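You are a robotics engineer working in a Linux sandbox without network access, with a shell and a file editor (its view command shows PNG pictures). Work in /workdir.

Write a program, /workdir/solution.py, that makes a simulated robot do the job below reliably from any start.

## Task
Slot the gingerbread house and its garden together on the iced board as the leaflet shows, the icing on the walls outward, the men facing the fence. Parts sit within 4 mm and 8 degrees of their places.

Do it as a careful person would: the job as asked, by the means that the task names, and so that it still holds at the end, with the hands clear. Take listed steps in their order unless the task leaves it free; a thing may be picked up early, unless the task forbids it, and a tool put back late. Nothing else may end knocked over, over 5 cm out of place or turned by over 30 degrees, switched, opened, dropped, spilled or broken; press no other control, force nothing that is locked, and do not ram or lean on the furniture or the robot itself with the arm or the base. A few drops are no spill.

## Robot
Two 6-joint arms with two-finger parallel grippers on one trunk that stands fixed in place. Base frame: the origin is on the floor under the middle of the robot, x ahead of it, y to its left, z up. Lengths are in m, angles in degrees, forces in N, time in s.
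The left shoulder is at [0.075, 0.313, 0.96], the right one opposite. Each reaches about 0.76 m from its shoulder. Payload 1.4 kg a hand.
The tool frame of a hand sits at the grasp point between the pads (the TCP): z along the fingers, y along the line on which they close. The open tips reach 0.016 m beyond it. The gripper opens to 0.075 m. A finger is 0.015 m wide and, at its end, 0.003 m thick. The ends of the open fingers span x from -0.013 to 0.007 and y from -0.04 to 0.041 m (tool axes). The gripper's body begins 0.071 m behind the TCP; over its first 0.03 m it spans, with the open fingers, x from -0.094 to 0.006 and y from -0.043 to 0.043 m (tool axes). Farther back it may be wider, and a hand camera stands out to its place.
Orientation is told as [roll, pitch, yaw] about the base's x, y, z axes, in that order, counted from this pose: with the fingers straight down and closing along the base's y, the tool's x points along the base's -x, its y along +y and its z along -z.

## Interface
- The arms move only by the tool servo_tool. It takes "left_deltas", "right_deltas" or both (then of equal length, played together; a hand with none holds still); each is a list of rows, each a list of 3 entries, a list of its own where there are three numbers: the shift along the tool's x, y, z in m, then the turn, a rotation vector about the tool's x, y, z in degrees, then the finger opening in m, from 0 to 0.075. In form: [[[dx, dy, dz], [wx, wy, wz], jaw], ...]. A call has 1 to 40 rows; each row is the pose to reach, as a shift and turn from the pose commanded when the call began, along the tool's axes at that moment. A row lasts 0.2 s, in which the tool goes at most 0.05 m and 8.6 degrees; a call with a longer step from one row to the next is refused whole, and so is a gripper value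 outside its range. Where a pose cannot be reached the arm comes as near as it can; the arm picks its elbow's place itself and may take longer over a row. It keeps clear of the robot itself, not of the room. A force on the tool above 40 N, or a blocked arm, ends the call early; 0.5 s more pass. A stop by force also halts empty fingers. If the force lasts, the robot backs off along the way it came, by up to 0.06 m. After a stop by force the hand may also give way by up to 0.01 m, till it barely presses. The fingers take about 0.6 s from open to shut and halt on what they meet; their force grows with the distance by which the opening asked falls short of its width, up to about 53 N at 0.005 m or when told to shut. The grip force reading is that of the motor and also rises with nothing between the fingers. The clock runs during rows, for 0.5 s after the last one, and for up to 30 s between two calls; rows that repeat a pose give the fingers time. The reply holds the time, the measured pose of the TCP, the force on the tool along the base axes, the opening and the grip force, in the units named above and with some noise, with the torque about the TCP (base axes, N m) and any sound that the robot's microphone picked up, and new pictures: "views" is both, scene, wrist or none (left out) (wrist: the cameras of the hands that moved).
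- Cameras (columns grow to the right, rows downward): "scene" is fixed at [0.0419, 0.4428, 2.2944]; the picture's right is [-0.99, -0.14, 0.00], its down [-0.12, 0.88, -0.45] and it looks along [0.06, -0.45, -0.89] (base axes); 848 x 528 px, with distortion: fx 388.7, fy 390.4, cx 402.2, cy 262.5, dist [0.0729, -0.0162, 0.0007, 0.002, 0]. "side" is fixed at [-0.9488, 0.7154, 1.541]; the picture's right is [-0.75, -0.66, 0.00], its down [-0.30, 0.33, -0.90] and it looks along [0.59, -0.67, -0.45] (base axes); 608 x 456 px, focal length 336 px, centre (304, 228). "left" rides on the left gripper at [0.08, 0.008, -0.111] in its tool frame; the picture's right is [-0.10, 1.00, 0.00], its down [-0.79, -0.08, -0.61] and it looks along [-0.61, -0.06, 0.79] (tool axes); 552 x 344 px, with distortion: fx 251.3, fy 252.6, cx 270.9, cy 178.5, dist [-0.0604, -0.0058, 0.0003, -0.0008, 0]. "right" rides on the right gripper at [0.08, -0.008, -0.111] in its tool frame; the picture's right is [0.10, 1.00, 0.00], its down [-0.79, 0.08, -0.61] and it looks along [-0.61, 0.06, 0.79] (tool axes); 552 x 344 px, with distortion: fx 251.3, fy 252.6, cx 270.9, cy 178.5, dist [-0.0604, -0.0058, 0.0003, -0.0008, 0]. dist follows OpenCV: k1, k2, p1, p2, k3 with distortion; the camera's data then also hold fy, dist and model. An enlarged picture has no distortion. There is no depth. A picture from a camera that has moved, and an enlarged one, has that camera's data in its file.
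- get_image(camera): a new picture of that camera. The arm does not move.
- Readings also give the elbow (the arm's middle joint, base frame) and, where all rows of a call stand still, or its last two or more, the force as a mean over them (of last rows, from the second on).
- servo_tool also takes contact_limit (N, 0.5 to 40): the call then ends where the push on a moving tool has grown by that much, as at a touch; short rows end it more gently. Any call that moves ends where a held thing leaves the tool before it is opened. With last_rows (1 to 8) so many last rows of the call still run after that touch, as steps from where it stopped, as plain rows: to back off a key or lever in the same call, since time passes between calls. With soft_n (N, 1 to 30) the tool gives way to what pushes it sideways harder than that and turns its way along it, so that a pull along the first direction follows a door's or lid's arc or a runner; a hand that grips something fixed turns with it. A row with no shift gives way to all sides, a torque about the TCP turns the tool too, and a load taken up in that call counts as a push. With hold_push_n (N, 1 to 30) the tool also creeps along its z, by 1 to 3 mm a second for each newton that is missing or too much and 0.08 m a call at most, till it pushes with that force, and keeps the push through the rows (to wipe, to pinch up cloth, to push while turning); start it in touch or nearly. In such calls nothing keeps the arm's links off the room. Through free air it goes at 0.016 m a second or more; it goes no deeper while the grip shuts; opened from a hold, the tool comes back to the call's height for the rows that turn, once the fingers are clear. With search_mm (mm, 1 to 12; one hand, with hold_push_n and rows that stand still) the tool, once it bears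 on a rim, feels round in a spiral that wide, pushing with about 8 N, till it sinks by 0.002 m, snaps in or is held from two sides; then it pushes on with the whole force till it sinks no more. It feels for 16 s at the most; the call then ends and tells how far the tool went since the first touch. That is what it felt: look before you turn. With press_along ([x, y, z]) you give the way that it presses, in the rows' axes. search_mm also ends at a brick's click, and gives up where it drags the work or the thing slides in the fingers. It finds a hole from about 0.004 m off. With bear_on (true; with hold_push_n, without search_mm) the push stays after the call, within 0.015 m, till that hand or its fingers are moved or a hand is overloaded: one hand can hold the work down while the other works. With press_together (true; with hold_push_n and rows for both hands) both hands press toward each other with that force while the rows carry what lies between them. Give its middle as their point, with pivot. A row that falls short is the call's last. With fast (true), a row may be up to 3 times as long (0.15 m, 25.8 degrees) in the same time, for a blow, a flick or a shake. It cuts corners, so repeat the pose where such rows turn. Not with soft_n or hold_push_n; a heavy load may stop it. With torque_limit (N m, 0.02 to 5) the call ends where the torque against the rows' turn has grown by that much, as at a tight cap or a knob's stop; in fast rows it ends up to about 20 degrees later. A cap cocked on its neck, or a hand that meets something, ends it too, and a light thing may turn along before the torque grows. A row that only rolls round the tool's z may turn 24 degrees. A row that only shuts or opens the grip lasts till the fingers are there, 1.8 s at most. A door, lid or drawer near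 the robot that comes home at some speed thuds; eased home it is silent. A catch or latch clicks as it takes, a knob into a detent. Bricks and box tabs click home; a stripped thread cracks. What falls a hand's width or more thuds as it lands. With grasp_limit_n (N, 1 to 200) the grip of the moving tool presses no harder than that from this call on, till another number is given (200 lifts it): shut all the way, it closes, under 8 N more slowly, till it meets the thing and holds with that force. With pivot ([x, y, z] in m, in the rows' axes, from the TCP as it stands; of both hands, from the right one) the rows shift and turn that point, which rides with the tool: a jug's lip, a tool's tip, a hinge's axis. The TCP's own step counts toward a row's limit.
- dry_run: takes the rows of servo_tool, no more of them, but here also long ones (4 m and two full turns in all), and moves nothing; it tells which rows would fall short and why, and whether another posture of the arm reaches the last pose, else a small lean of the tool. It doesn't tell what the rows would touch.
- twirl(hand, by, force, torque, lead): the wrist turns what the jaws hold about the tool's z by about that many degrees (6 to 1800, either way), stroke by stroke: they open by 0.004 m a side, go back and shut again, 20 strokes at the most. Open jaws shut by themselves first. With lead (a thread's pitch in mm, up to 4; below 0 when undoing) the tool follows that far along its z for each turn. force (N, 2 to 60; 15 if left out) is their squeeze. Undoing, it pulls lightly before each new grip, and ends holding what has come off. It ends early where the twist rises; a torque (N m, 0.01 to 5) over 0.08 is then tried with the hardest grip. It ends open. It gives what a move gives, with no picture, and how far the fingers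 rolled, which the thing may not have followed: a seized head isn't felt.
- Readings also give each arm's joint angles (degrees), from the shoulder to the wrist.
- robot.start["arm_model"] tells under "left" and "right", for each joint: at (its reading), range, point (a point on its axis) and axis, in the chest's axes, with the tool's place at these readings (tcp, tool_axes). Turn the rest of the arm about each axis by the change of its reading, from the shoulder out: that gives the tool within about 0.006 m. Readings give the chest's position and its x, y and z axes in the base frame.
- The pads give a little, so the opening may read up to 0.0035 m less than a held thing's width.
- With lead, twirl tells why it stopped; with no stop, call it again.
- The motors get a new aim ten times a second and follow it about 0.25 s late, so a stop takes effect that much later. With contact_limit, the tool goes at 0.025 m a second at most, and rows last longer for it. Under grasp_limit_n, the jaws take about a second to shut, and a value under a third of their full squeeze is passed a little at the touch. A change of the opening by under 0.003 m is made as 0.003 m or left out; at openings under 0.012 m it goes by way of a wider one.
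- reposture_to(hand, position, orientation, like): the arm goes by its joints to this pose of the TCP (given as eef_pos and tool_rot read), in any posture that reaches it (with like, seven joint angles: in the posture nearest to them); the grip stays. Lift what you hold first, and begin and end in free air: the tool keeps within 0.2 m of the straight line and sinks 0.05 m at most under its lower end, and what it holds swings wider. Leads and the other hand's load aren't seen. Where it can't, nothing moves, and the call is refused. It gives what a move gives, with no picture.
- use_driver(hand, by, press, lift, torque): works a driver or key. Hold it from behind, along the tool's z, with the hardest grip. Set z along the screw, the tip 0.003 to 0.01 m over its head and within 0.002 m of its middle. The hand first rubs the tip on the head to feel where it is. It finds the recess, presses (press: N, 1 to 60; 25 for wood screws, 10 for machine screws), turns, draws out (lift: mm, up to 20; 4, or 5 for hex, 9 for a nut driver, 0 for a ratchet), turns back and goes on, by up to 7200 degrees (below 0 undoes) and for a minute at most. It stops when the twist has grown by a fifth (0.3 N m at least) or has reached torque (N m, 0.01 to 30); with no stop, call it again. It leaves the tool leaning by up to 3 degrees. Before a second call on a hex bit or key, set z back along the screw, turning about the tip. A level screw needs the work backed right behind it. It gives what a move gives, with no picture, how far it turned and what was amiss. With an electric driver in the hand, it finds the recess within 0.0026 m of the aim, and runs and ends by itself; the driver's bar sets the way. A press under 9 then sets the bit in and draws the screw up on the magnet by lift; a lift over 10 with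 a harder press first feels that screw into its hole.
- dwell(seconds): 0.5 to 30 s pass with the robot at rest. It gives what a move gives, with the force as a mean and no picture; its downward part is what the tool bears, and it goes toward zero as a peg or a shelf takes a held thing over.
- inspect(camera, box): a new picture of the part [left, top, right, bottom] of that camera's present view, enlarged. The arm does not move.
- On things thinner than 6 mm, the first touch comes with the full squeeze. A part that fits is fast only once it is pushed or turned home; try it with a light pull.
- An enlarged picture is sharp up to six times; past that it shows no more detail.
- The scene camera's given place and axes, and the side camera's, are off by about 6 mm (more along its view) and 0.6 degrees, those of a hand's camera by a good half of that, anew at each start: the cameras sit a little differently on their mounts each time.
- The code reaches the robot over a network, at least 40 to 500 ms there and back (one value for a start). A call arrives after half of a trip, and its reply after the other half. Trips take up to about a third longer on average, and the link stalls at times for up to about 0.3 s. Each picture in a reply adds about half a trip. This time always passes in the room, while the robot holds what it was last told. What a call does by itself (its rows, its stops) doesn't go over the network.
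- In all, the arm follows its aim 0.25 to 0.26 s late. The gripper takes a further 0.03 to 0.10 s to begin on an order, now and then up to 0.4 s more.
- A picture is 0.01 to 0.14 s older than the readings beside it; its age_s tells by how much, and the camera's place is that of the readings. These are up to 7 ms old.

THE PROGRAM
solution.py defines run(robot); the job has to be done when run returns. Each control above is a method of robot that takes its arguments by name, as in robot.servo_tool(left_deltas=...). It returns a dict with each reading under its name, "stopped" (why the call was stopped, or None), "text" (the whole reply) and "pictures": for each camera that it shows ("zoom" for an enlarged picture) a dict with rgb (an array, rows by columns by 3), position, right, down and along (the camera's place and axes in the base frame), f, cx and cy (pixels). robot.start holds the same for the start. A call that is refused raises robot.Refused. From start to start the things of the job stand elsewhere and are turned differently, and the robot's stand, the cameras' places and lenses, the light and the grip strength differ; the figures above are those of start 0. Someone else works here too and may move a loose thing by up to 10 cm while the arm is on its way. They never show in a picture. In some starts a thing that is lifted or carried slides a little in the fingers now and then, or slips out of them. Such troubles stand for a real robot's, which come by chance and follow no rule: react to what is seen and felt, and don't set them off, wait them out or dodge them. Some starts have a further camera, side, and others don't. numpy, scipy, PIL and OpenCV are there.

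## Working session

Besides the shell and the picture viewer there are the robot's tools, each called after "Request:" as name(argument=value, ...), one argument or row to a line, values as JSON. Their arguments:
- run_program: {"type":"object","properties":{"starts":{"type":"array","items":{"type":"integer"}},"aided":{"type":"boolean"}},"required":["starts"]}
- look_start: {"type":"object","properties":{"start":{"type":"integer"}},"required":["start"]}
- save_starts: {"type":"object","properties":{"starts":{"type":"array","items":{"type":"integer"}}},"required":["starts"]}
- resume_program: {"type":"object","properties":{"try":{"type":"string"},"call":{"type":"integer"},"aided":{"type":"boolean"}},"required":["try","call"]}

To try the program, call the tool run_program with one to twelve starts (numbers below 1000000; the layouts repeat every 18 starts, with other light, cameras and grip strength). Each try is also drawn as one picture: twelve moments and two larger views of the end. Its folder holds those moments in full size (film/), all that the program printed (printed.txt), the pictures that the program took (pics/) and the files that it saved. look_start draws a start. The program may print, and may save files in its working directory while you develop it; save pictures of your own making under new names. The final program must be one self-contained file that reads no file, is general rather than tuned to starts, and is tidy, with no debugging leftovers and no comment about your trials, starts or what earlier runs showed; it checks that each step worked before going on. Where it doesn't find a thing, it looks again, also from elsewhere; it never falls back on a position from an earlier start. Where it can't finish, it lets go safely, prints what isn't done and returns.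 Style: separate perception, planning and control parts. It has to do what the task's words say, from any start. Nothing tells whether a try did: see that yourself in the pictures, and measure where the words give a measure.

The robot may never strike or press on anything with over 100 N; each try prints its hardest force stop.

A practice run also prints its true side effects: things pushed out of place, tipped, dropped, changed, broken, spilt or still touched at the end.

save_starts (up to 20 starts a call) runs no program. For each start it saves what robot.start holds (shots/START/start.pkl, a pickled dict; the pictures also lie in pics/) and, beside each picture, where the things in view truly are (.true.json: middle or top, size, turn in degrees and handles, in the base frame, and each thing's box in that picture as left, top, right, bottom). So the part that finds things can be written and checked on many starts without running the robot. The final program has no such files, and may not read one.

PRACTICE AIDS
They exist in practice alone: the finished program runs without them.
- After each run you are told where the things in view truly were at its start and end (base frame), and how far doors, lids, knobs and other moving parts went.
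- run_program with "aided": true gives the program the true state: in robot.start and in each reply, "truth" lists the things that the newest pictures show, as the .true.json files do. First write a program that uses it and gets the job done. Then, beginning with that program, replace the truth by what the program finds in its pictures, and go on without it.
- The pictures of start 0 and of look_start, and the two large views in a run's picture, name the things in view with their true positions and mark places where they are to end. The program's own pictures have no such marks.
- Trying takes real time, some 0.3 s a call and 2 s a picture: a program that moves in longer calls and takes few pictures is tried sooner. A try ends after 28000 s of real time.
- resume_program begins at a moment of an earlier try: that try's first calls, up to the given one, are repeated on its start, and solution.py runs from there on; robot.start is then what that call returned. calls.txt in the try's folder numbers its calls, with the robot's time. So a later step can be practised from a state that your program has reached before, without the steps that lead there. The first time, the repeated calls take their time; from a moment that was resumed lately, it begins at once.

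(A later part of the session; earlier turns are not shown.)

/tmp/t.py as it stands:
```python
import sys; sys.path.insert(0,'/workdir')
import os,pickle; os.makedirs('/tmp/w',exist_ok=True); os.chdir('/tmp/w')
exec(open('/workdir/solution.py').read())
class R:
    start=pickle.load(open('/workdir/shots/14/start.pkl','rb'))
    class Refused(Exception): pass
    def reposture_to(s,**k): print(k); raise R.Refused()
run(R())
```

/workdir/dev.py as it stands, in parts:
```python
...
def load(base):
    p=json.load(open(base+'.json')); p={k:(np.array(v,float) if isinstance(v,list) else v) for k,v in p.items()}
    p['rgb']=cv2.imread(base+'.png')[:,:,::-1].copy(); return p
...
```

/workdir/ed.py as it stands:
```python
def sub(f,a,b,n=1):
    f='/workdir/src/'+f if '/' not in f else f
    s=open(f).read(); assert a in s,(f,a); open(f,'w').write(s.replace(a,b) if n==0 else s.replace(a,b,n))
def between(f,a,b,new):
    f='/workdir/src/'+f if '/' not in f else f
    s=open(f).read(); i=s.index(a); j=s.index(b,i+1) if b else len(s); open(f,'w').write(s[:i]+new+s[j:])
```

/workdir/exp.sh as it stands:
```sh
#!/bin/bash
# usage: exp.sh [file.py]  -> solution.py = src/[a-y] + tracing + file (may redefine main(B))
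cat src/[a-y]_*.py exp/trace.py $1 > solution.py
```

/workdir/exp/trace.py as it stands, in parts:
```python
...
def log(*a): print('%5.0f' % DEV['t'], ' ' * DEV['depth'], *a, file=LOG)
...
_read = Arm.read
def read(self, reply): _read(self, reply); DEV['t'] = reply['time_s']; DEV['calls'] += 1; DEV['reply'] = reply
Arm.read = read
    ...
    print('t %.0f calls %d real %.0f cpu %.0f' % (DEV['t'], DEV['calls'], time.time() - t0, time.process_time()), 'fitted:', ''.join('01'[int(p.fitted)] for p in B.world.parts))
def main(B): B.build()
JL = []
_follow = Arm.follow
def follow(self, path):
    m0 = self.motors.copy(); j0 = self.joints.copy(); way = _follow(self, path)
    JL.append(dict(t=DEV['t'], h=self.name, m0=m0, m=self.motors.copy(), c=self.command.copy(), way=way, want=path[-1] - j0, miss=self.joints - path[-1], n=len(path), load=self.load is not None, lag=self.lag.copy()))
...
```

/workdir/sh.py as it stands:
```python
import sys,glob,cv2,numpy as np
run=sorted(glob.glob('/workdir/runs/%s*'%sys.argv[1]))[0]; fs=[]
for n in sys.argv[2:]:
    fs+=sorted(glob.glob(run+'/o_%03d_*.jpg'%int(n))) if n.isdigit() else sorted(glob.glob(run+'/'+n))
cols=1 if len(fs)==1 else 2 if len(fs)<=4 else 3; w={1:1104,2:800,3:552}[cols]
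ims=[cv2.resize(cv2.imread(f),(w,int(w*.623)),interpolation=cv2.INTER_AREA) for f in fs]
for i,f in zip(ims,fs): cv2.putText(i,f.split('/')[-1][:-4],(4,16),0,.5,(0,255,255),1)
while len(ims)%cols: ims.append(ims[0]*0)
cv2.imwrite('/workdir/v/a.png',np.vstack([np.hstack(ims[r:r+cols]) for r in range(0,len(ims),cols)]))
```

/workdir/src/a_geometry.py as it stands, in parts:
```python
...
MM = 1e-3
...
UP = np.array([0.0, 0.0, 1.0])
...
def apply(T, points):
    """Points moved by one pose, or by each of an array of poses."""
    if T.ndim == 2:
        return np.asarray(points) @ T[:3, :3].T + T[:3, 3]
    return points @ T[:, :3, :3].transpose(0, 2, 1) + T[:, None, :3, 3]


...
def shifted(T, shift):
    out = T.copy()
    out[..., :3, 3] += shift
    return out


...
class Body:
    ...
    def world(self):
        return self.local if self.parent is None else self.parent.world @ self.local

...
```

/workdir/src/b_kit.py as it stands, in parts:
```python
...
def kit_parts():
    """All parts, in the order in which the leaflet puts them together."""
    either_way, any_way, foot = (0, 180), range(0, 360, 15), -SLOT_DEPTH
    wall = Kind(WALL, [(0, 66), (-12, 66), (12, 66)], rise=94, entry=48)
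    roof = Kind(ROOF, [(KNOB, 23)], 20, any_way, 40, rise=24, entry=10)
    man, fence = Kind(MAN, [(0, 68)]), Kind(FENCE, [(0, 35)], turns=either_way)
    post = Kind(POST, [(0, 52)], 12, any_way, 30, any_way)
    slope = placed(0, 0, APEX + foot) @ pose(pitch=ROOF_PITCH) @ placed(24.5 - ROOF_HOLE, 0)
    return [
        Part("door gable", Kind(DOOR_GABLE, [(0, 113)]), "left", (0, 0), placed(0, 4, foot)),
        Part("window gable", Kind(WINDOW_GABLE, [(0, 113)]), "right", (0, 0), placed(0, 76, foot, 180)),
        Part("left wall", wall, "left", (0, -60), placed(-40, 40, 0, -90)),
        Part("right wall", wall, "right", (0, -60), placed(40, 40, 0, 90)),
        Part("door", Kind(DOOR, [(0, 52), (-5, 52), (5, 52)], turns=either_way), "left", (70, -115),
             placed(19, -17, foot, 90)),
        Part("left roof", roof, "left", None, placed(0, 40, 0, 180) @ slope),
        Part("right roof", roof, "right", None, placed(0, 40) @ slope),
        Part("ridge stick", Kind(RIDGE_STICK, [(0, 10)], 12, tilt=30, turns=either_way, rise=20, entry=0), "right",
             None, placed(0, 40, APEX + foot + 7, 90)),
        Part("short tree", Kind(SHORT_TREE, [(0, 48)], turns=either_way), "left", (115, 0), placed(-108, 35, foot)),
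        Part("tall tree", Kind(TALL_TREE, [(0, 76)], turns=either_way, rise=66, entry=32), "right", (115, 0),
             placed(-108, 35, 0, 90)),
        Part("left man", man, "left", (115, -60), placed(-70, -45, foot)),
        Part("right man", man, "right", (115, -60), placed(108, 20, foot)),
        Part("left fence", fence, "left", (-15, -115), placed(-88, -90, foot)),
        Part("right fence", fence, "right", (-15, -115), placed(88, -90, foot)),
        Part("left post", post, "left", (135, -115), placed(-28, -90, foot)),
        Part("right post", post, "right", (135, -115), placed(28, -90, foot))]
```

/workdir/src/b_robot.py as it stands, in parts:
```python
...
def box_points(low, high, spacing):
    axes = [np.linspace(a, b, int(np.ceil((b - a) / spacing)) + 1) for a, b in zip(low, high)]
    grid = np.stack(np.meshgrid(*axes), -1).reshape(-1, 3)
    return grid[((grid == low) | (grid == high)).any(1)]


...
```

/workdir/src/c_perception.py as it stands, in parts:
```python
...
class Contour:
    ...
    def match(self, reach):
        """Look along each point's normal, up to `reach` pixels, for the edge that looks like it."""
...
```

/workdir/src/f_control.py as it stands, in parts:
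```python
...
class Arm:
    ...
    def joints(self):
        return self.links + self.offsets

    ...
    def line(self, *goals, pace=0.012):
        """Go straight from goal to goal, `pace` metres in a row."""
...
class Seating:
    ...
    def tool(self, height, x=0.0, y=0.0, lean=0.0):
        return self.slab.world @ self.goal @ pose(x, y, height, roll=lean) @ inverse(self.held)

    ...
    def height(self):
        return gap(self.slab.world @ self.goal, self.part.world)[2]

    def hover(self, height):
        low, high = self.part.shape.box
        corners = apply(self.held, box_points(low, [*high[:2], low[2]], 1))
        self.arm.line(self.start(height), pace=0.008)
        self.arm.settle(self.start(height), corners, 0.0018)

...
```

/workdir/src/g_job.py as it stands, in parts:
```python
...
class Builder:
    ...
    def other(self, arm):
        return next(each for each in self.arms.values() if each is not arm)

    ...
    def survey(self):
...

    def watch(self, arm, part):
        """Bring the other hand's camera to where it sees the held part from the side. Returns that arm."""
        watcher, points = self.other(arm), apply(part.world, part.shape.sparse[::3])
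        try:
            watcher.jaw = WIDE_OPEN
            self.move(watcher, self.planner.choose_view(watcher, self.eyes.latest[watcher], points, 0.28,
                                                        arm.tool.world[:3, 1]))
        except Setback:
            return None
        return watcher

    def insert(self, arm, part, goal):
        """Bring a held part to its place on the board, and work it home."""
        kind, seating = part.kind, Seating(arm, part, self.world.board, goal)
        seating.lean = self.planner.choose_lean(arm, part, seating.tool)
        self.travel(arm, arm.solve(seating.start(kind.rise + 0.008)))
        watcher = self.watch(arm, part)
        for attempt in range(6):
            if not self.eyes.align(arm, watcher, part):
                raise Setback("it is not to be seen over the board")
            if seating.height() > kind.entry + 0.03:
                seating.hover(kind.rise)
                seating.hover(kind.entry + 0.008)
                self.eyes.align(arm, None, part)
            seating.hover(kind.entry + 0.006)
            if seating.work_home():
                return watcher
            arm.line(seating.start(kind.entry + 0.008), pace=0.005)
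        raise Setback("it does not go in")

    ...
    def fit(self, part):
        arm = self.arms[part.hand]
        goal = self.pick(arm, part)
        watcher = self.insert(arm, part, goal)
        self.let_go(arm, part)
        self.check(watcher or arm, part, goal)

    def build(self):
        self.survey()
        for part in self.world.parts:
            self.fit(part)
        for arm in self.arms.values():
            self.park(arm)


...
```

```bash
cd /workdir; ls runs/018_start14 | head -50; tail -5 runs/018_start14/calls.txt | cut -c1-600; python - <<'E'
import pickle,numpy as np
np.set_printoptions(precision=1,suppress=True)
J=pickle.load(open('runs/018_start14/joints.pkl','rb'))
for j in J[-4:]: print(j['t'],j['h'],np.degrees(j['m']),np.degrees(j['c']))
E
grep -rhi "short" runs/0*/printed.txt | cut -c1-400 | sort | uniq | head -8; python sh.py 018 14 15 18 19
```

```text
calls.txt
film
film.png
joints.pkl
log.txt
o_001_find.jpg
o_002_find.jpg
o_003_find.jpg
o_004_loose.jpg
o_005_find.jpg
o_006_loose.jpg
o_007_loose.jpg
o_008_loose.jpg
o_009_loose.jpg
o_010_refit.jpg
o_011_align.jpg
o_012_refit.jpg
o_013_refit.jpg
o_014_align.jpg
o_015_watch.jpg
o_016_refit.jpg
o_017_refit.jpg
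o_018_align.jpg
o_019_watch.jpg
pics
printed.txt
solution.py
70 162.2 s get_image
71 163.7 s servo_tool
72 164.7 s servo_tool
73 165.6 s servo_tool
74 166.8 s servo_tool
161.9 right [ 16.4  17.9  89.1  49.3  67.  -13.5] [ 16.6  19.   88.   48.3  66.3 -13.2]
163.7 left [ 41.3  32.5  74.   56.  106.6  41. ] [ 41.1  30.6  74.8  55.2 106.   40.6]
164.7 left [ 41.7  32.2  74.1  56.5 106.7  41.4] [ 42.2  30.6  74.2  57.  107.5  42.2]
165.6 left [ 41.7  32.2  73.6  56.4 106.9  41.5] [ 42.1  30.6  72.9  55.2 107.6  42.2]
<run_path>.Setback: the left arm stopped (it fell short)
[{"name": "iced cake board", "centre": [0.447, 0.038, 0.752], "size": [0.29, 0.23, 0.024], "yaw": -87.0, "tilt": 0, "foot_top_z": [0.74, 0.764]}, {"name": "door gable", "centre": [0.564, 0.375, 0.807], "size": [0.112, 0.007, 0.125], "yaw": -90.0, "tilt": 0, "foot_top_z": [0.745, 0.87]}, {"name": "window gable", "centre": [0.561, -0.329, 0.807], "size": [0.112, 0.007, 0.125], "yaw": -94.0, "tilt": 
l_shorttreebiscuit 131.9 [0.4723, 0.2087, 0.8082] err [ 8.3 -1.3  7.2] dq [-0.05 -0.89 -0.36 -0.75  0.2  -0.75] [-0.1, 0.6, 0.2] 0.0052 None
l_shorttreebiscuit 143.9 [0.3468, 0.0469, 0.9027] err [-3.4  6.6  2.6] dq [-0.45 -1.12  1.2   0.41 -0.   -0.75] [-2.5, 2.8, -1.8] 0.0052 None
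t 122 calls 104 real 96 cpu 2 not fitted: ['door gable', 'window gable', 'left wall', 'right wall', 'door', 'left roof', 'right roof', 'ridge stick', 'short tree', 'tall tree', 'left man', 'right man', 'left fence', 'right fence', 'left post', 'right post']
t 126 calls 71 real 194 cpu 24 not fitted: ['door gable', 'window gable', 'left wall', 'right wall', 'door', 'left roof', 'right roof', 'ridge stick', 'short tree', 'tall tree', 'left man', 'right man', 'left fence', 'right fence', 'left post', 'right post']
t 56 calls 20 real 63 cpu 20 not fitted: ['door gable', 'window gable', 'left wall', 'right wall', 'door', 'left roof', 'right roof', 'ridge stick', 'short tree', 'tall tree', 'left man', 'right man', 'left fence', 'right fence', 'left post', 'right post']
{'stopped': None, 'text': 'left hand would fall short: row 1, 2 (row 1: joint 6 at its end (1 is at the shoulder); short by 0.002 m and 10.0 degrees; no clear posture reaches the last pose from here)', 'left hand would fall short': 'row 1, 2 (row 1: joint 6 at its end (1 is at the shoulder); short by 0.002 m and 10.0 degrees; no clear posture reaches the last pose from here)', 'pictures': {}}
```

View /workdir/v/a.png

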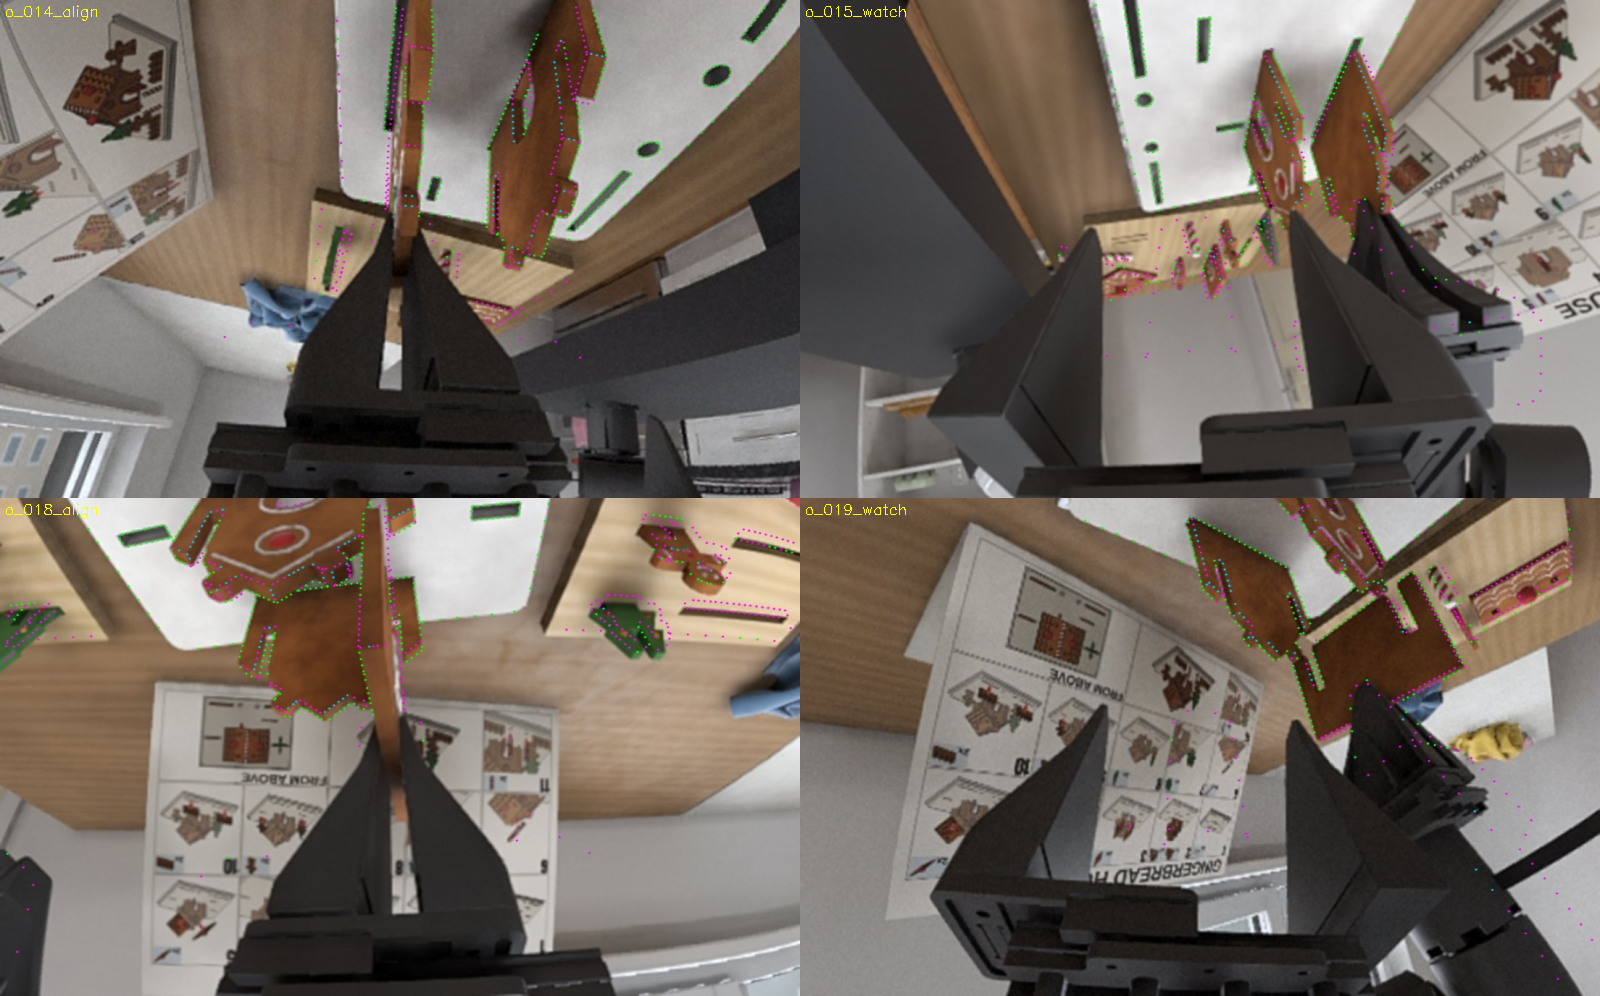

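```bash
cd /workdir; ls runs/018_start14/film; python - <<'E'
import cv2,glob,numpy as np
fs=sorted(glob.glob('runs/018_start14/film/*'))
print([cv2.imread(f).shape for f in fs[-3:]], cv2.imread('runs/018_start14/film.png').shape)
E
```

```text
00_0s.png
01_14s.png
02_30s.png
03_44s.png
04_57s.png
05_70s.png
06_89s.png
07_100s.png
08_118s.png
09_135s.png
10_153s.png
11_167s.png
[(400, 640, 3), (400, 640, 3), (400, 640, 3)] (1000, 1280, 3)
```

View /workdir/runs/018_start14/film.png

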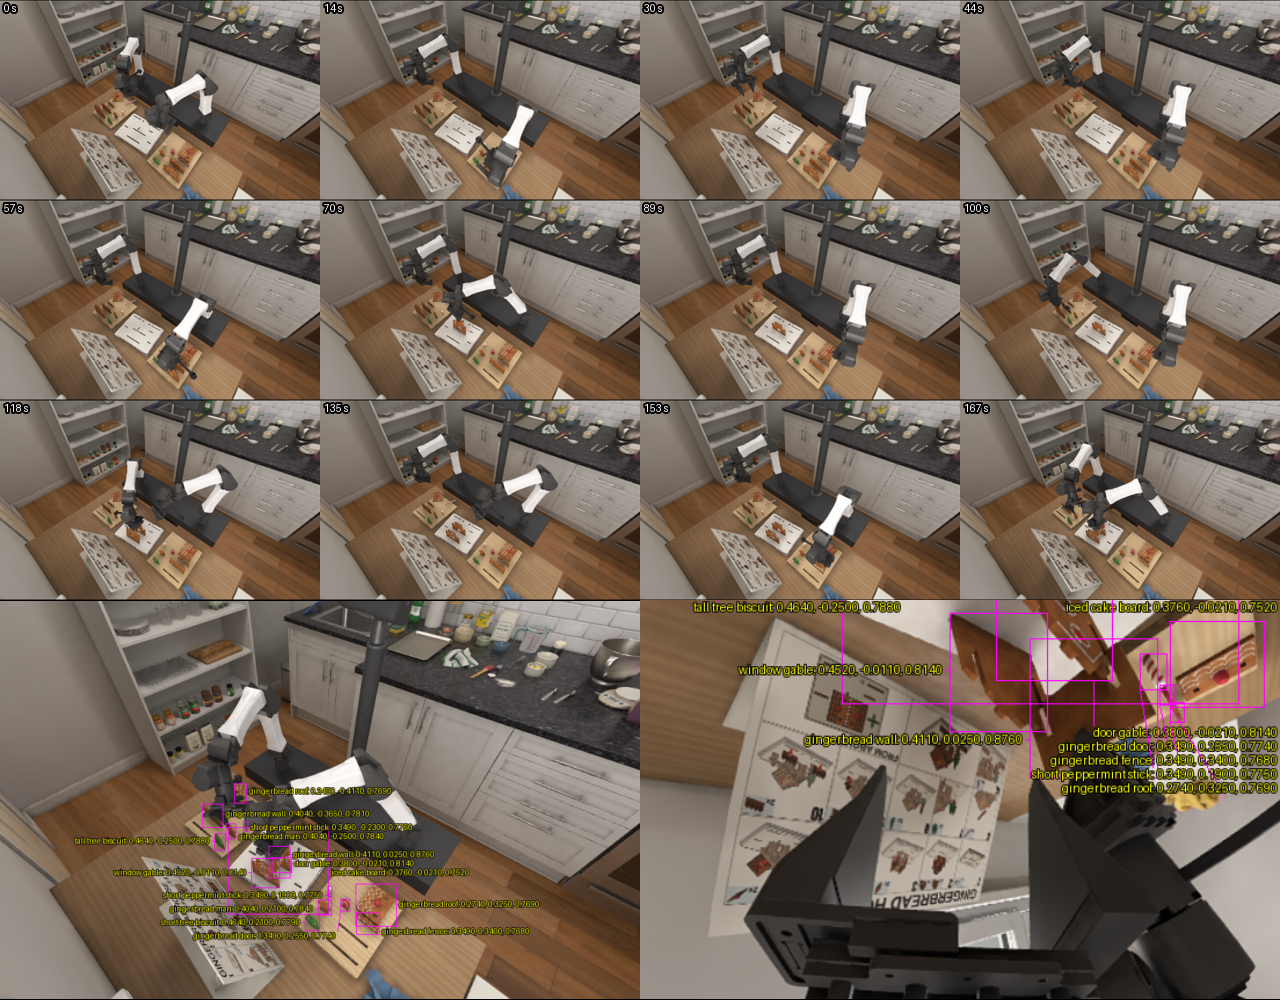

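```bash
cd /workdir
python - <<'E'
from ed import *
sub('b_kit.py','rise=94, entry=48','rise=94, entry=84')
sub('b_kit.py','rise=66, entry=32','rise=66, entry=56')
between('g_job.py','            if seating.height() > kind.entry + 0.03:','            seating.hover(kind.entry + 0.006)','')
between('g_job.py','    def watch(self','        try:','''    def watch(self, arm, part, goal):
        """Bring the other hand's camera to where it sees the held part from the side. Returns that arm."""
        watcher, place = self.other(arm), self.world.board.world @ goal
        around = np.r_[place[:2, 3], self.world.board.world[2, 3]] + box_points((-0.06, -0.06, 0), (0.06, 0.06, 0), 0.03)
        points = np.vstack([apply(part.world, part.shape.sparse[::3]), around + UP * MM])
''')
sub('g_job.py','points, 0.28,','points, 0.3,')
sub('g_job.py','self.watch(arm, part)','self.watch(arm, part, goal)')
sub('exp/trace.py',"def read(self, reply): _read(self, reply);","""import re
def read(self, reply):
    if reply is not DEV.get('reply') and 'text' in reply:
        odd = [l for l in reply['text'].splitlines() if not re.match(r'(time_s|left_|right_|chest|picture|$)', l)]
        if odd and DEV['B']: log('TEXT', odd)
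    _read(self, reply);""")
sub('exp/trace.py',"def main(B): B.build()","def main(B): B.build()\ndef only(B, names):\n    B.survey()\n    for p in B.world.parts:\n        if p.name in names: B.fit(p)")
sub('g_job.py','''        watcher = self.insert(arm, part, goal)
        self.let_go''','''        try:
            watcher = self.insert(arm, part, goal)
        except Setback:
            arm.line(shifted(arm.tool.world, UP * 0.03))
            watcher = self.insert(arm, part, goal)
        self.let_go''')
E
./exp.sh; python /tmp/t.py 2>&1 | tail -3
```

```text
{'hand': 'right', 'position': [0.29427813297321026, -0.1576585348360529, 1.02217606973035], 'orientation': [0.8293735211654517, -0.25954307254290154, 0.2997069760359402]}
AttributeError: 'R' object has no attribute 'servo_tool'
t 0 calls 2 real 3 cpu 5 fitted: 0000000000000000
```

Request:
run_program(
  starts=[14,32,50],
)

```text
start 14: the program ran to its end; ended at 288 s after 128 calls; force stops 0; side effects: house door is still touched; picture: runs/019_start14/film.png
truly, at the start (base frame, m): iced cake board middle [0.376, -0.021, 0.752], turned -82.0 degrees; door gable middle [0.464, 0.325, 0.807], turned -90.0 degrees; window gable middle [0.464, -0.365, 0.807], turned -90.0 degrees; gingerbread wall middle [0.404, 0.325, 0.781], turned -90.0 degrees; gingerbread wall middle [0.404, -0.365, 0.781], turned -90.0 degrees; gingerbread door middle [0.349, 0.255, 0.774], turned -90.0 degrees; short tree biscuit middle [0.464, 0.21, 0.779], turned -90.0 degrees; tall tree biscuit middle [0.464, -0.25, 0.788], turned -90.0 degrees; gingerbread man middle [0.404, 0.21, 0.784], turned -90.0 degrees; gingerbread man middle [0.404, -0.25, 0.784], turned -90.0 degrees; gingerbread fence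 middle [0.349, 0.34, 0.768], turned -90.0 degrees; gingerbread fence middle [0.349, -0.38, 0.768], turned -90.0 degrees; short peppermint stick middle [0.349, 0.19, 0.775], turned -90.0 degrees; short peppermint stick middle [0.349, -0.23, 0.775], turned -90.0 degrees; gingerbread roof middle [0.274, 0.325, 0.769], turned -90.0 degrees; gingerbread roof middle [0.245, -0.411, 0.769], turned 136.0 degrees
truly, at the end (base frame, m): iced cake board middle [0.376, -0.021, 0.752], turned -82.0 degrees; door gable middle [0.379, -0.02, 0.814], turned -82.0 degrees; window gable middle [0.45, -0.011, 0.814], turned 97.0 degrees; gingerbread wall middle [0.41, 0.023, 0.8], turned -172.0 degrees; gingerbread wall middle [0.419, -0.056, 0.8], turned 7.0 degrees; gingerbread door middle [0.348, 0.255, 0.85], turned -90.0 degrees; short tree biscuit middle [0.464, 0.21, 0.779], turned -90.0 degrees; tall tree biscuit middle [0.464, -0.25, 0.788], turned -90.0 degrees; gingerbread man middle [0.404, 0.21, 0.784], turned -90.0 degrees; gingerbread man middle [0.404, -0.25, 0.784], turned -90.0 degrees; gingerbread fence middle [0.349, 0.34, 0.768], turned -90.0 degrees; gingerbread fence middle [0.349, -0.38, 0.768], turned -90.0 degrees; short peppermint stick middle [0.349, 0.19, 0.775], turned -90.0 degrees; short peppermint stick middle [0.349, -0.23, 0.775], turned -90.0 degrees; gingerbread roof middle [0.274, 0.325, 0.769], turned -90.0 degrees; gingerbread roof middle [0.245, -0.411, 0.769], turned 136.0 degrees
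<run_path>.Setback: there is no clear way
t 288 calls 106 real 378 cpu 33 fitted: 1111000000000000

start 32: the program ran to its end; ended at 245 s after 118 calls; force stops 0; side effects: house door is still touched; picture: runs/019_start32/film.png
truly, at the start (base frame, m): iced cake board middle [0.376, -0.021, 0.752], turned -82.0 degrees; door gable middle [0.464, 0.325, 0.807], turned -90.0 degrees; window gable middle [0.464, -0.365, 0.807], turned -90.0 degrees; gingerbread wall middle [0.404, 0.325, 0.781], turned -90.0 degrees; gingerbread wall middle [0.404, -0.365, 0.781], turned -90.0 degrees; gingerbread door middle [0.349, 0.255, 0.774], turned -90.0 degrees; short tree biscuit middle [0.464, 0.21, 0.779], turned -90.0 degrees; tall tree biscuit middle [0.464, -0.25, 0.788], turned -90.0 degrees; gingerbread man middle [0.404, 0.21, 0.784], turned -90.0 degrees; gingerbread man middle [0.404, -0.25, 0.784], turned -90.0 degrees; gingerbread fence middle [0.349, 0.34, 0.768], turned -90.0 degrees; gingerbread fence middle [0.349, -0.38, 0.768], turned -90.0 degrees; short peppermint stick middle [0.349, 0.19, 0.775], turned -90.0 degrees; short peppermint stick middle [0.349, -0.23, 0.775], turned -90.0 degrees; gingerbread roof middle [0.274, 0.325, 0.769], turned -90.0 degrees; gingerbread roof middle [0.245, -0.411, 0.769], turned 136.0 degrees
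truly, at the end (base frame, m): iced cake board middle [0.376, -0.021, 0.752], turned -82.0 degrees; door gable middle [0.38, -0.02, 0.814], turned -83.0 degrees; window gable middle [0.452, -0.01, 0.815], turned 97.0 degrees; gingerbread wall middle [0.412, 0.026, 0.8], turned -172.0 degrees; gingerbread wall middle [0.42, -0.056, 0.8], turned 7.0 degrees; gingerbread door middle [0.349, 0.255, 0.849], turned -90.0 degrees; short tree biscuit middle [0.464, 0.21, 0.779], turned -90.0 degrees; tall tree biscuit middle [0.464, -0.25, 0.788], turned -90.0 degrees; gingerbread man middle [0.404, 0.21, 0.784], turned -90.0 degrees; gingerbread man middle [0.404, -0.25, 0.784], turned -90.0 degrees; gingerbread fence middle [0.349, 0.34, 0.768], turned -90.0 degrees; gingerbread fence middle [0.349, -0.38, 0.768], turned -90.0 degrees; short peppermint stick middle [0.349, 0.19, 0.775], turned -90.0 degrees; short peppermint stick middle [0.349, -0.23, 0.775], turned -90.0 degrees; gingerbread roof middle [0.274, 0.325, 0.769], turned -90.0 degrees; gingerbread roof middle [0.245, -0.411, 0.769], turned 136.0 degrees
<run_path>.Setback: there is no clear way
t 245 calls 99 real 311 cpu 31 fitted: 1111000000000000

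start 50: the program ran to its end; ended at 274 s after 124 calls; force stops 0; side effects: house door is still touched; picture: runs/019_start50/film.png
truly, at the start (base frame, m): iced cake board middle [0.376, -0.021, 0.752], turned -82.0 degrees; door gable middle [0.464, 0.325, 0.807], turned -90.0 degrees; window gable middle [0.464, -0.365, 0.807], turned -90.0 degrees; gingerbread wall middle [0.404, 0.325, 0.781], turned -90.0 degrees; gingerbread wall middle [0.404, -0.365, 0.781], turned -90.0 degrees; gingerbread door middle [0.349, 0.255, 0.774], turned -90.0 degrees; short tree biscuit middle [0.464, 0.21, 0.779], turned -90.0 degrees; tall tree biscuit middle [0.464, -0.25, 0.788], turned -90.0 degrees; gingerbread man middle [0.404, 0.21, 0.784], turned -90.0 degrees; gingerbread man middle [0.404, -0.25, 0.784], turned -90.0 degrees; gingerbread fence middle [0.349, 0.34, 0.768], turned -90.0 degrees; gingerbread fence middle [0.349, -0.38, 0.768], turned -90.0 degrees; short peppermint stick middle [0.349, 0.19, 0.775], turned -90.0 degrees; short peppermint stick middle [0.349, -0.23, 0.775], turned -90.0 degrees; gingerbread roof middle [0.274, 0.325, 0.769], turned -90.0 degrees; gingerbread roof middle [0.245, -0.411, 0.769], turned 136.0 degrees
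truly, at the end (base frame, m): iced cake board middle [0.376, -0.021, 0.752], turned -82.0 degrees; door gable middle [0.38, -0.021, 0.814], turned -82.0 degrees; window gable middle [0.454, -0.011, 0.815], turned 98.0 degrees; gingerbread wall middle [0.411, 0.024, 0.8], turned -172.0 degrees; gingerbread wall middle [0.422, -0.056, 0.8], turned 8.0 degrees; gingerbread door middle [0.348, 0.255, 0.849], turned -89.0 degrees; short tree biscuit middle [0.464, 0.21, 0.779], turned -90.0 degrees; tall tree biscuit middle [0.464, -0.25, 0.788], turned -90.0 degrees; gingerbread man middle [0.404, 0.21, 0.784], turned -90.0 degrees; gingerbread man middle [0.404, -0.25, 0.784], turned -90.0 degrees; gingerbread fence middle [0.349, 0.34, 0.768], turned -90.0 degrees; gingerbread fence middle [0.349, -0.38, 0.768], turned -90.0 degrees; short peppermint stick middle [0.349, 0.19, 0.775], turned -90.0 degrees; short peppermint stick middle [0.349, -0.23, 0.775], turned -90.0 degrees; gingerbread roof middle [0.274, 0.325, 0.769], turned -90.0 degrees; gingerbread roof middle [0.245, -0.411, 0.769], turned 136.0 degrees
<run_path>.Setback: there is no clear way
t 274 calls 103 real 345 cpu 33 fitted: 1111000000000000
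```

```bash
cd /workdir; grep -h TEXT runs/019_*/log.txt | cut -c1-330 | sed 's/^ *[0-9]* *//' | sort | uniq -c | sort -rn | head -8; for s in 14 32 50; do echo; sed -n '/> fit left wall/,/fit right wall fitted/p' runs/019_start$s/log.txt | grep -v "TEXT\|track\|choose_\|set_jaw\|work_home $\|File\|\^" | cut -c1-150 | head -48; done
```

```text
     43 TEXT ["right joints allow a turn about the tool's z of: [30.0, -210.0]"]
     34 TEXT ["right joints allow a turn about the tool's z of: [190.0, -50.0]"]
     31 TEXT ["left joints allow a turn about the tool's z of: [160.0, -70.0]"]
     24 TEXT ["left joints allow a turn about the tool's z of: [80.0, -160.0]"]
     24 TEXT ["left joints allow a turn about the tool's z of: [10.0, -230.0]"]
     21 TEXT ["left joints allow a turn about the tool's z of: [210.0, -30.0]"]
     21 TEXT ["left joints allow a turn about the tool's z of: [20.0, -220.0]"]
     14 TEXT ["right joints allow a turn about the tool's z of: [90.0, -140.0]"]

  126  > fit left wall
  139   refit left left wall 0.94 [-0.0 -0.0 -0.0 0.0 0.0 0.0] #16 
  149   > insert left left wall
  159    align left right left wall True 0.65 hold [1.4 0.3 -0.4 -0.1 -0.4 0.2] err [2.9 -0.3 101.2 -0.4 0.7 -0.9] #17 #18 
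  161    line  [0.5 -0.1 88.1 -0.0 -0.2 0.1] 
  162    line  [-0.3 -0.6 89.2 -0.2 -0.1 0.1] 
  164     line  [-0.7 0.5 71.9 -0.1 -0.0 0.0] 
  166     line  [-0.2 0.2 54.2 -0.0 -0.0 0.0] 
  168     line  [-0.4 0.5 36.7 0.0 0.0 -0.0] 
  170     line  [-1.4 1.7 19.5 0.3 0.2 -0.0] 
  172     line  [-2.5 1.7 4.5 0.3 0.5 0.0] 
  173     line  [-2.4 2.3 2.8 0.4 0.5 -0.0] 
  179     line  [-3.4 2.5 3.6 0.4 0.9 -0.2] 
  186     line  [-1.3 1.3 3.7 0.1 0.6 -0.2] 
  197     line  [-2.6 0.7 3.4 0.1 0.6 0.2] 
  197    work_home  False 
  202    line  [1.7 -1.8 88.9 -0.3 -0.3 -0.0] 
  202    align left right left wall True 0.63 hold [0.6 0.3 -0.1 -0.2 5.5 0.2] err [6.5 -1.9 90.6 -0.6 -6.7 0.3] #19 #20 (1.0s)
  204    line  [2.4 0.6 89.4 -0.1 -0.5 -0.2] 
  205    line  [-0.1 0.8 89.1 0.0 0.0 -0.0] 
  207     line  [0.0 0.1 71.1 -0.2 -0.1 0.0] 
  209     line  [0.5 -0.4 52.9 -0.2 -0.2 0.1] 
  211     line  [0.8 -0.7 34.5 -0.2 -0.2 0.1] 
  213     line  [0.7 -0.7 15.4 -0.4 -0.3 0.0] 
  215     line  [0.8 -0.8 0.6 -0.3 -0.3 0.0] 
  215    work_home  True 
  219   refit right left wall 0.80 [0.3 0.2 -0.3 -0.2 -0.0 -0.2] #21 
  219  fit left wall fitted=True (3.1s)
  219  > fit right wall
  231   refit right right wall 0.78 [-0.1 -0.1 -0.1 -0.0 -0.0 -0.0] #22 
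  241   > insert right right wall
  249    align right left right wall True 0.66 hold [-0.2 -0.3 -0.0 -0.0 -0.2 -0.5] err [-2.4 -0.1 98.6 -0.5 0.3 1.3] #23 #24 (1.5s)
  252    line  [-0.5 -0.3 88.9 -0.0 0.1 0.0] 
  254     line  [-0.2 -0.0 70.3 -0.0 0.2 -0.0] 
  256     line  [-0.7 -0.2 51.9 -0.1 0.3 -0.0] 
  258     line  [-0.6 0.0 33.4 -0.1 0.3 -0.0] 
  260     line  [-1.0 -0.4 14.5 -0.0 0.1 -0.1] 
  262     line  [-0.5 -0.1 -0.0 -0.1 0.3 -0.1] 
  262    work_home  True 
  266   refit left right wall 0.76 [-0.9 0.0 -0.0 -0.0 -0.1 -0.1] #25 
  266  fit right wall fitted=True (2.6s)

  128  > fit left wall
  138   refit left left wall 0.92 [-0.0 0.0 -0.0 0.0 -0.0 -0.0] #16 
  148   > insert left left wall
  157    align left right left wall True 0.63 hold [0.4 -0.3 -0.3 -0.0 -1.0 -0.3] err [0.3 3.0 100.3 -0.1 0.7 -0.4] #17 #18 (0.6s)
  159    line  [0.0 -0.9 89.1 -0.2 -0.5 0.0] 
  161     line  [-0.8 0.2 75.3 -0.0 0.1 0.0] 
  163     line  [-0.5 -0.2 57.4 -0.1 -0.0 0.0] 
  165     line  [-0.1 -0.3 39.9 -0.0 0.0 -0.0] 
  167     line  [-0.3 0.1 23.0 -0.0 -0.0 0.0] 
  169     line  [-0.0 -0.0 5.4 -0.1 -0.1 0.0] 
  170     line  [0.1 -0.2 0.1 -0.0 -0.1 0.0] 
  170    work_home  True 
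  174   refit right left wall 0.82 [-0.3 -0.2 -0.1 0.3 0.2 -0.4] #19 
  174  fit left wall fitted=True (1.8s)
  174  > fit right wall
  186   refit right right wall 0.89 [-0.1 -0.2 -0.1 -0.2 -0.1 -0.0] #20 
  196   > insert right right wall
  204    align right left right wall True 0.61 hold [3.6 -0.6 3.7 -0.0 -3.2 -0.4] err [-2.4 -0.5 93.7 -0.6 -3.1 1.3] #21 #22 (1.1s)
  207    line  [-0.3 -0.2 87.8 -0.1 0.3 -0.0] 
  208    line  [-2.8 -1.0 88.6 -0.1 0.6 -0.0] 
  209    line  [-2.5 -0.9 88.7 -0.1 0.5 -0.0] 
  210    line  [2.3 1.0 89.6 0.2 -0.4 -0.1] 
  212     line  [-0.3 -0.4 71.6 -0.0 0.1 -0.0] 
  214     line  [-1.4 -0.8 53.1 -0.1 0.3 -0.0] 
  216     line  [-1.0 -0.5 35.0 -0.1 0.3 0.0] 
  218     line  [-1.2 -0.8 16.1 -0.2 0.4 -0.0] 
  220     line  [-1.8 -1.1 1.0 -0.3 0.4 -0.0] 
  220    work_home  True 
  223   refit left right wall 0.85 [-0.7 -0.1 0.0 0.4 -0.5 -0.1] #23 
  223  fit right wall fitted=True (2.8s)

  150  > fit left wall
  160   refit left left wall 0.91 [0.0 -0.0 -0.0 -0.0 -0.0 -0.0] #18 
  170   > insert left left wall
  179    align left right left wall True 0.70 hold [-0.0 0.1 -0.4 0.1 -0.4 0.2] err [1.1 -0.3 104.2 0.0 0.8 -0.9] #19 #20 (0.6s)
  182    line  [0.6 -2.1 88.2 -0.2 -0.6 0.0] 
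  183    line  [-0.1 0.1 89.2 0.1 -0.1 -0.0] 
  185     line  [-0.4 0.4 71.7 -0.0 -0.1 -0.0] 
  187     line  [-0.4 0.5 54.6 -0.0 -0.0 0.0] 
  189     line  [-0.2 0.5 37.0 0.1 -0.0 -0.0] 
  191     line  [1.0 -1.0 19.0 0.0 -0.0 -0.0] 
  193     line  [0.8 -0.5 1.1 0.1 -0.0 0.1] 
  193    work_home  True 
  198   refit right left wall 0.80 [-0.3 -0.3 0.2 0.5 0.5 0.2] #21 
  198  fit left wall fitted=True (2.1s)
  198  > fit right wall
  210   refit right right wall 0.80 [-0.1 -0.2 -0.0 -0.2 -0.0 -0.0] #22 
  220   > insert right right wall
  229    align right left right wall True 0.67 hold [-0.5 -0.2 -0.1 -0.1 -0.0 -0.1] err [-1.0 1.0 101.1 -0.5 -0.7 0.9] #23 #24 (1.4s)
  232    line  [-1.3 1.0 88.2 -0.1 0.4 0.1] 
  234    line  [-0.7 0.3 87.6 -0.1 0.2 0.1] 
  235    line  [1.1 1.0 91.1 0.0 -0.1 0.1] 
  236    line  [1.1 1.2 91.1 0.1 -0.1 0.0] 
  238     line  [0.6 0.8 71.3 0.0 0.0 0.0] 
  240     line  [-1.0 0.0 51.1 -0.0 0.0 -0.0] 
  242     line  [-0.6 0.2 32.3 -0.0 0.0 -0.0] 
  244     line  [-1.1 -0.2 13.5 -0.0 -0.0 0.1] 
  246     line  [-0.4 0.4 -0.3 0.0 0.0 -0.2] 
  246    work_home  True 
  250   refit left right wall 0.77 [0.5 0.1 -0.0 -0.0 -0.4 0.1] #25 
  250  fit right wall fitted=True (3.0s)
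```

```bash
cd /workdir; grep -h TEXT runs/019_*/log.txt | grep -v "joints allow a turn[^,]*, [-0-9.]*\]\"\]$" | cut -c1-330 | sed 's/^ *[0-9]* *//' | sort | uniq -c | sort -rn | head -8; tail -22 runs/019_start32/log.txt | grep -v "\^\|TEXT" | cut -c1-120 | head -5; ls shots/3 shots/3/pics; python - <<'E'
import json,glob,numpy as np
for n in range(18):
    T={}
    for f in glob.glob(f'shots/{n}/pics/*.true.json'):
        d=json.load(open(f)); d=d if isinstance(d,list) else d.get('things',d)
        for t in d: T[(t['name'],tuple(t['centre']))]=t
    g=lambda nm:[t for (k,_),t in sorted(T.items(),key=lambda kv:-kv[0][1][1]) if k==nm]
    f=lambda t:'%.3f %6.3f %4.0f'%(*t['centre'][:2],t['yaw'])
    print('%2d'%n,'B',f(g('iced cake board')[0]),'| L',f(g('door gable')[0]),'| R',f(g('window gable')[0]),'| roofs',' ; '.join(f(t)+' z%.0f t%s'%(t['centre'][2]*1e3,t['tilt']) for t in g('gingerbread roof')))
E
cat lib.py | head -40
```

```text
  File "solution.py", line 1638, in g
    try: r = f(self, *a, **k)
  File "solution.py", line 1602, in fit
    watcher = self.insert(arm, part, goal)
  File "solution.py", line 1638, in g
shots/3:
pics
start.pkl

shots/3/pics:
000_left.json
000_left.png
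000_left.true.json
000_right.json
000_right.png
000_right.true.json
000_scene.json
000_scene.png
000_scene.true.json
000_side.json
000_side.png
000_side.true.json
 0 B 0.447  0.038  -87 | L 0.564  0.375  -90 | R 0.561 -0.329  -94 | roofs 0.374  0.375  -90 z769 t0 ; 0.322 -0.351   27 z769 t0
 1 B 0.384 -0.027  -88 | L 0.514  0.325  -90 | R 0.512 -0.389  -89 | roofs 0.324  0.325  -90 z769 t0 ; 0.323 -0.391  -89 z769 t0
 2 B 0.404  0.038  -85 | L 0.464  0.375  -90 | R 0.444 -0.312  -80 | roofs 0.268  0.428  101 z769 t0 ; 0.223 -0.345   11 z769 t0
 3 B 0.433 -0.010  -93 | L 0.514  0.325  -90 | R 0.510 -0.367  -88 | roofs 0.321  0.281 -168 z769 t0 ; 0.320 -0.372  -88 z769 t0
 4 B 0.428  0.060  180 | L 0.514  0.375  -90 | R 0.474 -0.327  -92 | roofs 0.315  0.446   33 z769 t0 ; 0.270 -0.340   34 z769 t0
 5 B 0.444 -0.012  -85 | L 0.514  0.325  -90 | R 0.514 -0.368  -91 | roofs 0.324  0.325  -90 z769 t0 ; 0.277 -0.430  150 z769 t0
 6 B 0.484 -0.084   12 | L 0.614  0.275  -90 | R 0.595 -0.415  -91 | roofs 0.416  0.360    5 z767 t15 ; 0.363 -0.470  148 z769 t0
 7 B 0.456 -0.011  -89 | L 0.514  0.325  -90 | R 0.486 -0.367  -85 | roofs 0.324  0.325  -90 z769 t0 ; 0.254 -0.424  150 z769 t0
 8 B 0.541  0.041  -86 | L 0.614  0.375  -90 | R 0.580 -0.326  -94 | roofs 0.418  0.415  162 z769 t0 ; 0.397 -0.304  171 z769 t0
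 9 B 0.396 -0.035 -172 | L 0.514  0.325  -90 | R 0.499 -0.366  -89 | roofs 0.324  0.325  -90 z769 t0 ; 0.310 -0.358 -173 z769 t0
10 B 0.332  0.061  180 | L 0.464  0.375  -90 | R 0.467 -0.300  -87 | roofs 0.274  0.375  -90 z769 t0 ; 0.225 -0.294   88 z769 t0
11 B 0.463 -0.032 -179 | L 0.564  0.325  -90 | R 0.563 -0.355  -91 | roofs 0.374  0.325  -90 z769 t0 ; 0.326 -0.336    9 z769 t0
12 B 0.328 -0.015 -178 | L 0.464  0.325  -90 | R 0.442 -0.391 -104 | roofs 0.270  0.382 -162 z769 t0 ; 0.225 -0.408  172 z769 t0
13 B 0.493 -0.126  -16 | L 0.614  0.225  -90 | R 0.619 -0.468  -90 | roofs 0.424  0.225  -90 z769 t0 ; 0.411 -0.519   76 z769 t0
14 B 0.376 -0.021  -82 | L 0.464  0.325  -90 | R 0.464 -0.365  -90 | roofs 0.274  0.325  -90 z769 t0 ; 0.245 -0.411  136 z769 t0
15 B 0.343  0.038  -14 | L 0.464  0.375  -90 | R 0.455 -0.319  -91 | roofs 0.274  0.375  -90 z769 t0 ; 0.252 -0.359  -90 z769 t0
16 B 0.443  0.089  -87 | L 0.514  0.425  -90 | R 0.513 -0.262  -89 | roofs 0.324  0.425  -90 z769 t0 ; 0.273 -0.244  101 z769 t0
17 B 0.503 -0.016  -90 | L 0.564  0.325  -90 | R 0.574 -0.350  -87 | roofs 0.367  0.317  105 z769 t0 ; 0.375 -0.393   65 z769 t0
import glob,json,pickle
for _f in sorted(glob.glob('/workdir/src/[a-y]_*.py')): exec(compile(open(_f).read(),_f,'exec'))
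np.set_printoptions(precision=4,suppress=True,linewidth=170)
def loadpic(base):
    p=json.load(open(base+'.json')); p['rgb']=cv2.imread(base+'.png')[:,:,::-1].copy(); return p
def mk(base):
    d=loadpic(base); return Picture(d,Body('cam',None,Picture.reported_pose(d)))
def draw(pic,contours,k=2):
    im=cv2.resize(np.clip(pic.rgb,0,255).astype('u1'),None,fx=k,fy=k,interpolation=cv2.INTER_CUBIC)
    im[cv2.resize(pic.blocked,None,fx=k,fy=k,interpolation=0)>0,2]=110
    for c in contours:
        if c.picture is not pic or not len(c.points): continue
        for p,m,s,cr in zip(c.pixels(),c.misfit(),c.strength,c.crease):
            col=((0,200,255) if cr else (0,255,0)) if s>0.1 and abs(m)<1.2 else (255,0,255)
            cv2.circle(im,(int((p[0]*k-.5)*16),int((p[1]*k-.5)*16)),16,col,-1,cv2.LINE_AA,4)
    return im
def wr(n,im): cv2.imwrite(n,np.ascontiguousarray(im[:,:,::-1]))
def sheet(ims,cols,size=(552,344),name='/workdir/v/a.png'):
    ims=[cv2.resize(i,size,interpolation=cv2.INTER_AREA) for i in ims]
    while len(ims)%cols: ims.append(ims[0]*0)
    wr(name,np.vstack([np.hstack(ims[r:r+cols]) for r in range(0,len(ims),cols)]))
def edge_table(contours,prism,cap=None):
    "mean outward offset (mm) of found edges per polygon side"
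    acc={}
    for c in contours:
        if not len(c.points): continue
        L=c.points@prism.axes.T; m=c.misfit(); T=c.body.world
        for i,(p,l) in enumerate(zip(c.points,L)):
            if c.strength[i]<0.3 or c.crease[i] or min(abs(l[2]-prism.low),abs(l[2]-prism.high))>1e-6: continue
            rel=l[:2]-prism.starts; sh=np.clip((rel*prism.sides).sum(1)/(prism.sides**2).sum(1),0,1); d=np.linalg.norm(rel-sh[:,None]*prism.sides,axis=1); j=d.argmin()
            if d[j]>1e-5: continue
            n=np.r_[unit(prism.sides[j])[::-1]*[1,-1],0]@prism.axes
            a=c.picture.project(apply(T,np.array([p,p+n*1e-3]))); g=(a[1]-a[0])@c.normals[i]
            if abs(g)>0.6: acc.setdefault(j,[]).append(m[i]/g)
    return {j:(np.median(v),len(v)) for j,v in sorted(acc.items())}
def show_edges(contours,prism,minlen=3):
    for j,(m,n) in edge_table(contours,prism).items():
        if np.linalg.norm(prism.sides[j])*1e3>minlen: print('  (%.1f,%.1f)-(%.1f,%.1f) %+.2f n%d'%(*prism.starts[j]*1e3,*(prism.starts[j]+prism.sides[j])*1e3,m,n),end=';')
    print()
class Rig:
```

```bash
cd /workdir; ls runs/010_start0 runs/010_start0/pics | tr '\n' ' '; ls runs/019_start32 | tr '\n' ' '; python sh.py 019_start32 5 6 7 8
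```

```text
runs/010_start0: ba.json ba.png ba_z0.json ba_z0.png ba_z1.json ba_z1.png bb.json bb.png bb_z0.json bb_z0.png calls.txt fa.json fa.png fa_z0.json fa_z0.png fa_z1.json fa_z1.png fb.json fb.png fb_z0.json fb_z0.png fb_z1.json fb_z1.png fc.json fc.png fc_z0.json fc_z0.png film film.png ga.json ga.png ga_z0.json ga_z0.png ga_z1.json ga_z1.png gb.json gb.png gb_z0.json gb_z0.png gb_z1.json gb_z1.png pics printed.txt ra.json ra.png ra_z0.json ra_z0.png solution.py ta.json ta.png ta_z0.json ta_z0.png ta_z1.json ta_z1.png tb.json tb.png tb_z0.json tb_z0.png tb_z1.json tb_z1.png  runs/010_start0/pics: 000_left.json 000_left.png 000_right.json 000_right.png 000_scene.json 000_scene.png 000_side.json 000_side.png 004_left.json 004_left.png 005_zoom.json 005_zoom.png 006_zoom.json 006_zoom.png 008_left.json 008_left.png 009_zoom.json 009_zoom.png 010_zoom.json 010_zoom.png 013_left.json 013_left.png 014_zoom.json 014_zoom.png 017_left.json 017_left.png 018_zoom.json 018_zoom.png 019_zoom.json 019_zoom.png 022_left.json 022_left.png 023_zoom.json 023_zoom.png 028_left.json 028_left.png 029_zoom.json 029_zoom.png 030_zoom.json 030_zoom.png 032_left.json 032_left.png 034_zoom.json 034_zoom.png 039_right.json 039_right.png 040_zoom.json 040_zoom.png 041_zoom.json 041_zoom.png 043_right.json 043_right.png 044_zoom.json 044_zoom.png 045_zoom.json 045_zoom.png 048_right.json 048_right.png 049_zoom.json 049_zoom.png 050_zoom.json 050_zoom.png calls.txt film film.png joints.pkl log.txt o_001_find.jpg o_002_find.jpg o_003_find.jpg o_004_loose.jpg o_005_find.jpg o_006_loose.jpg o_007_loose.jpg o_008_refit.jpg o_009_align.jpg o_010_watch.jpg o_011_refit.jpg o_012_refit.jpg o_013_align.jpg o_014_watch.jpg o_015_refit.jpg o_016_refit.jpg o_017_align.jpg o_018_watch.jpg o_019_refit.jpg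 o_020_refit.jpg o_021_align.jpg o_022_watch.jpg o_023_refit.jpg o_024_refit.jpg pics printed.txt solution.py 
```

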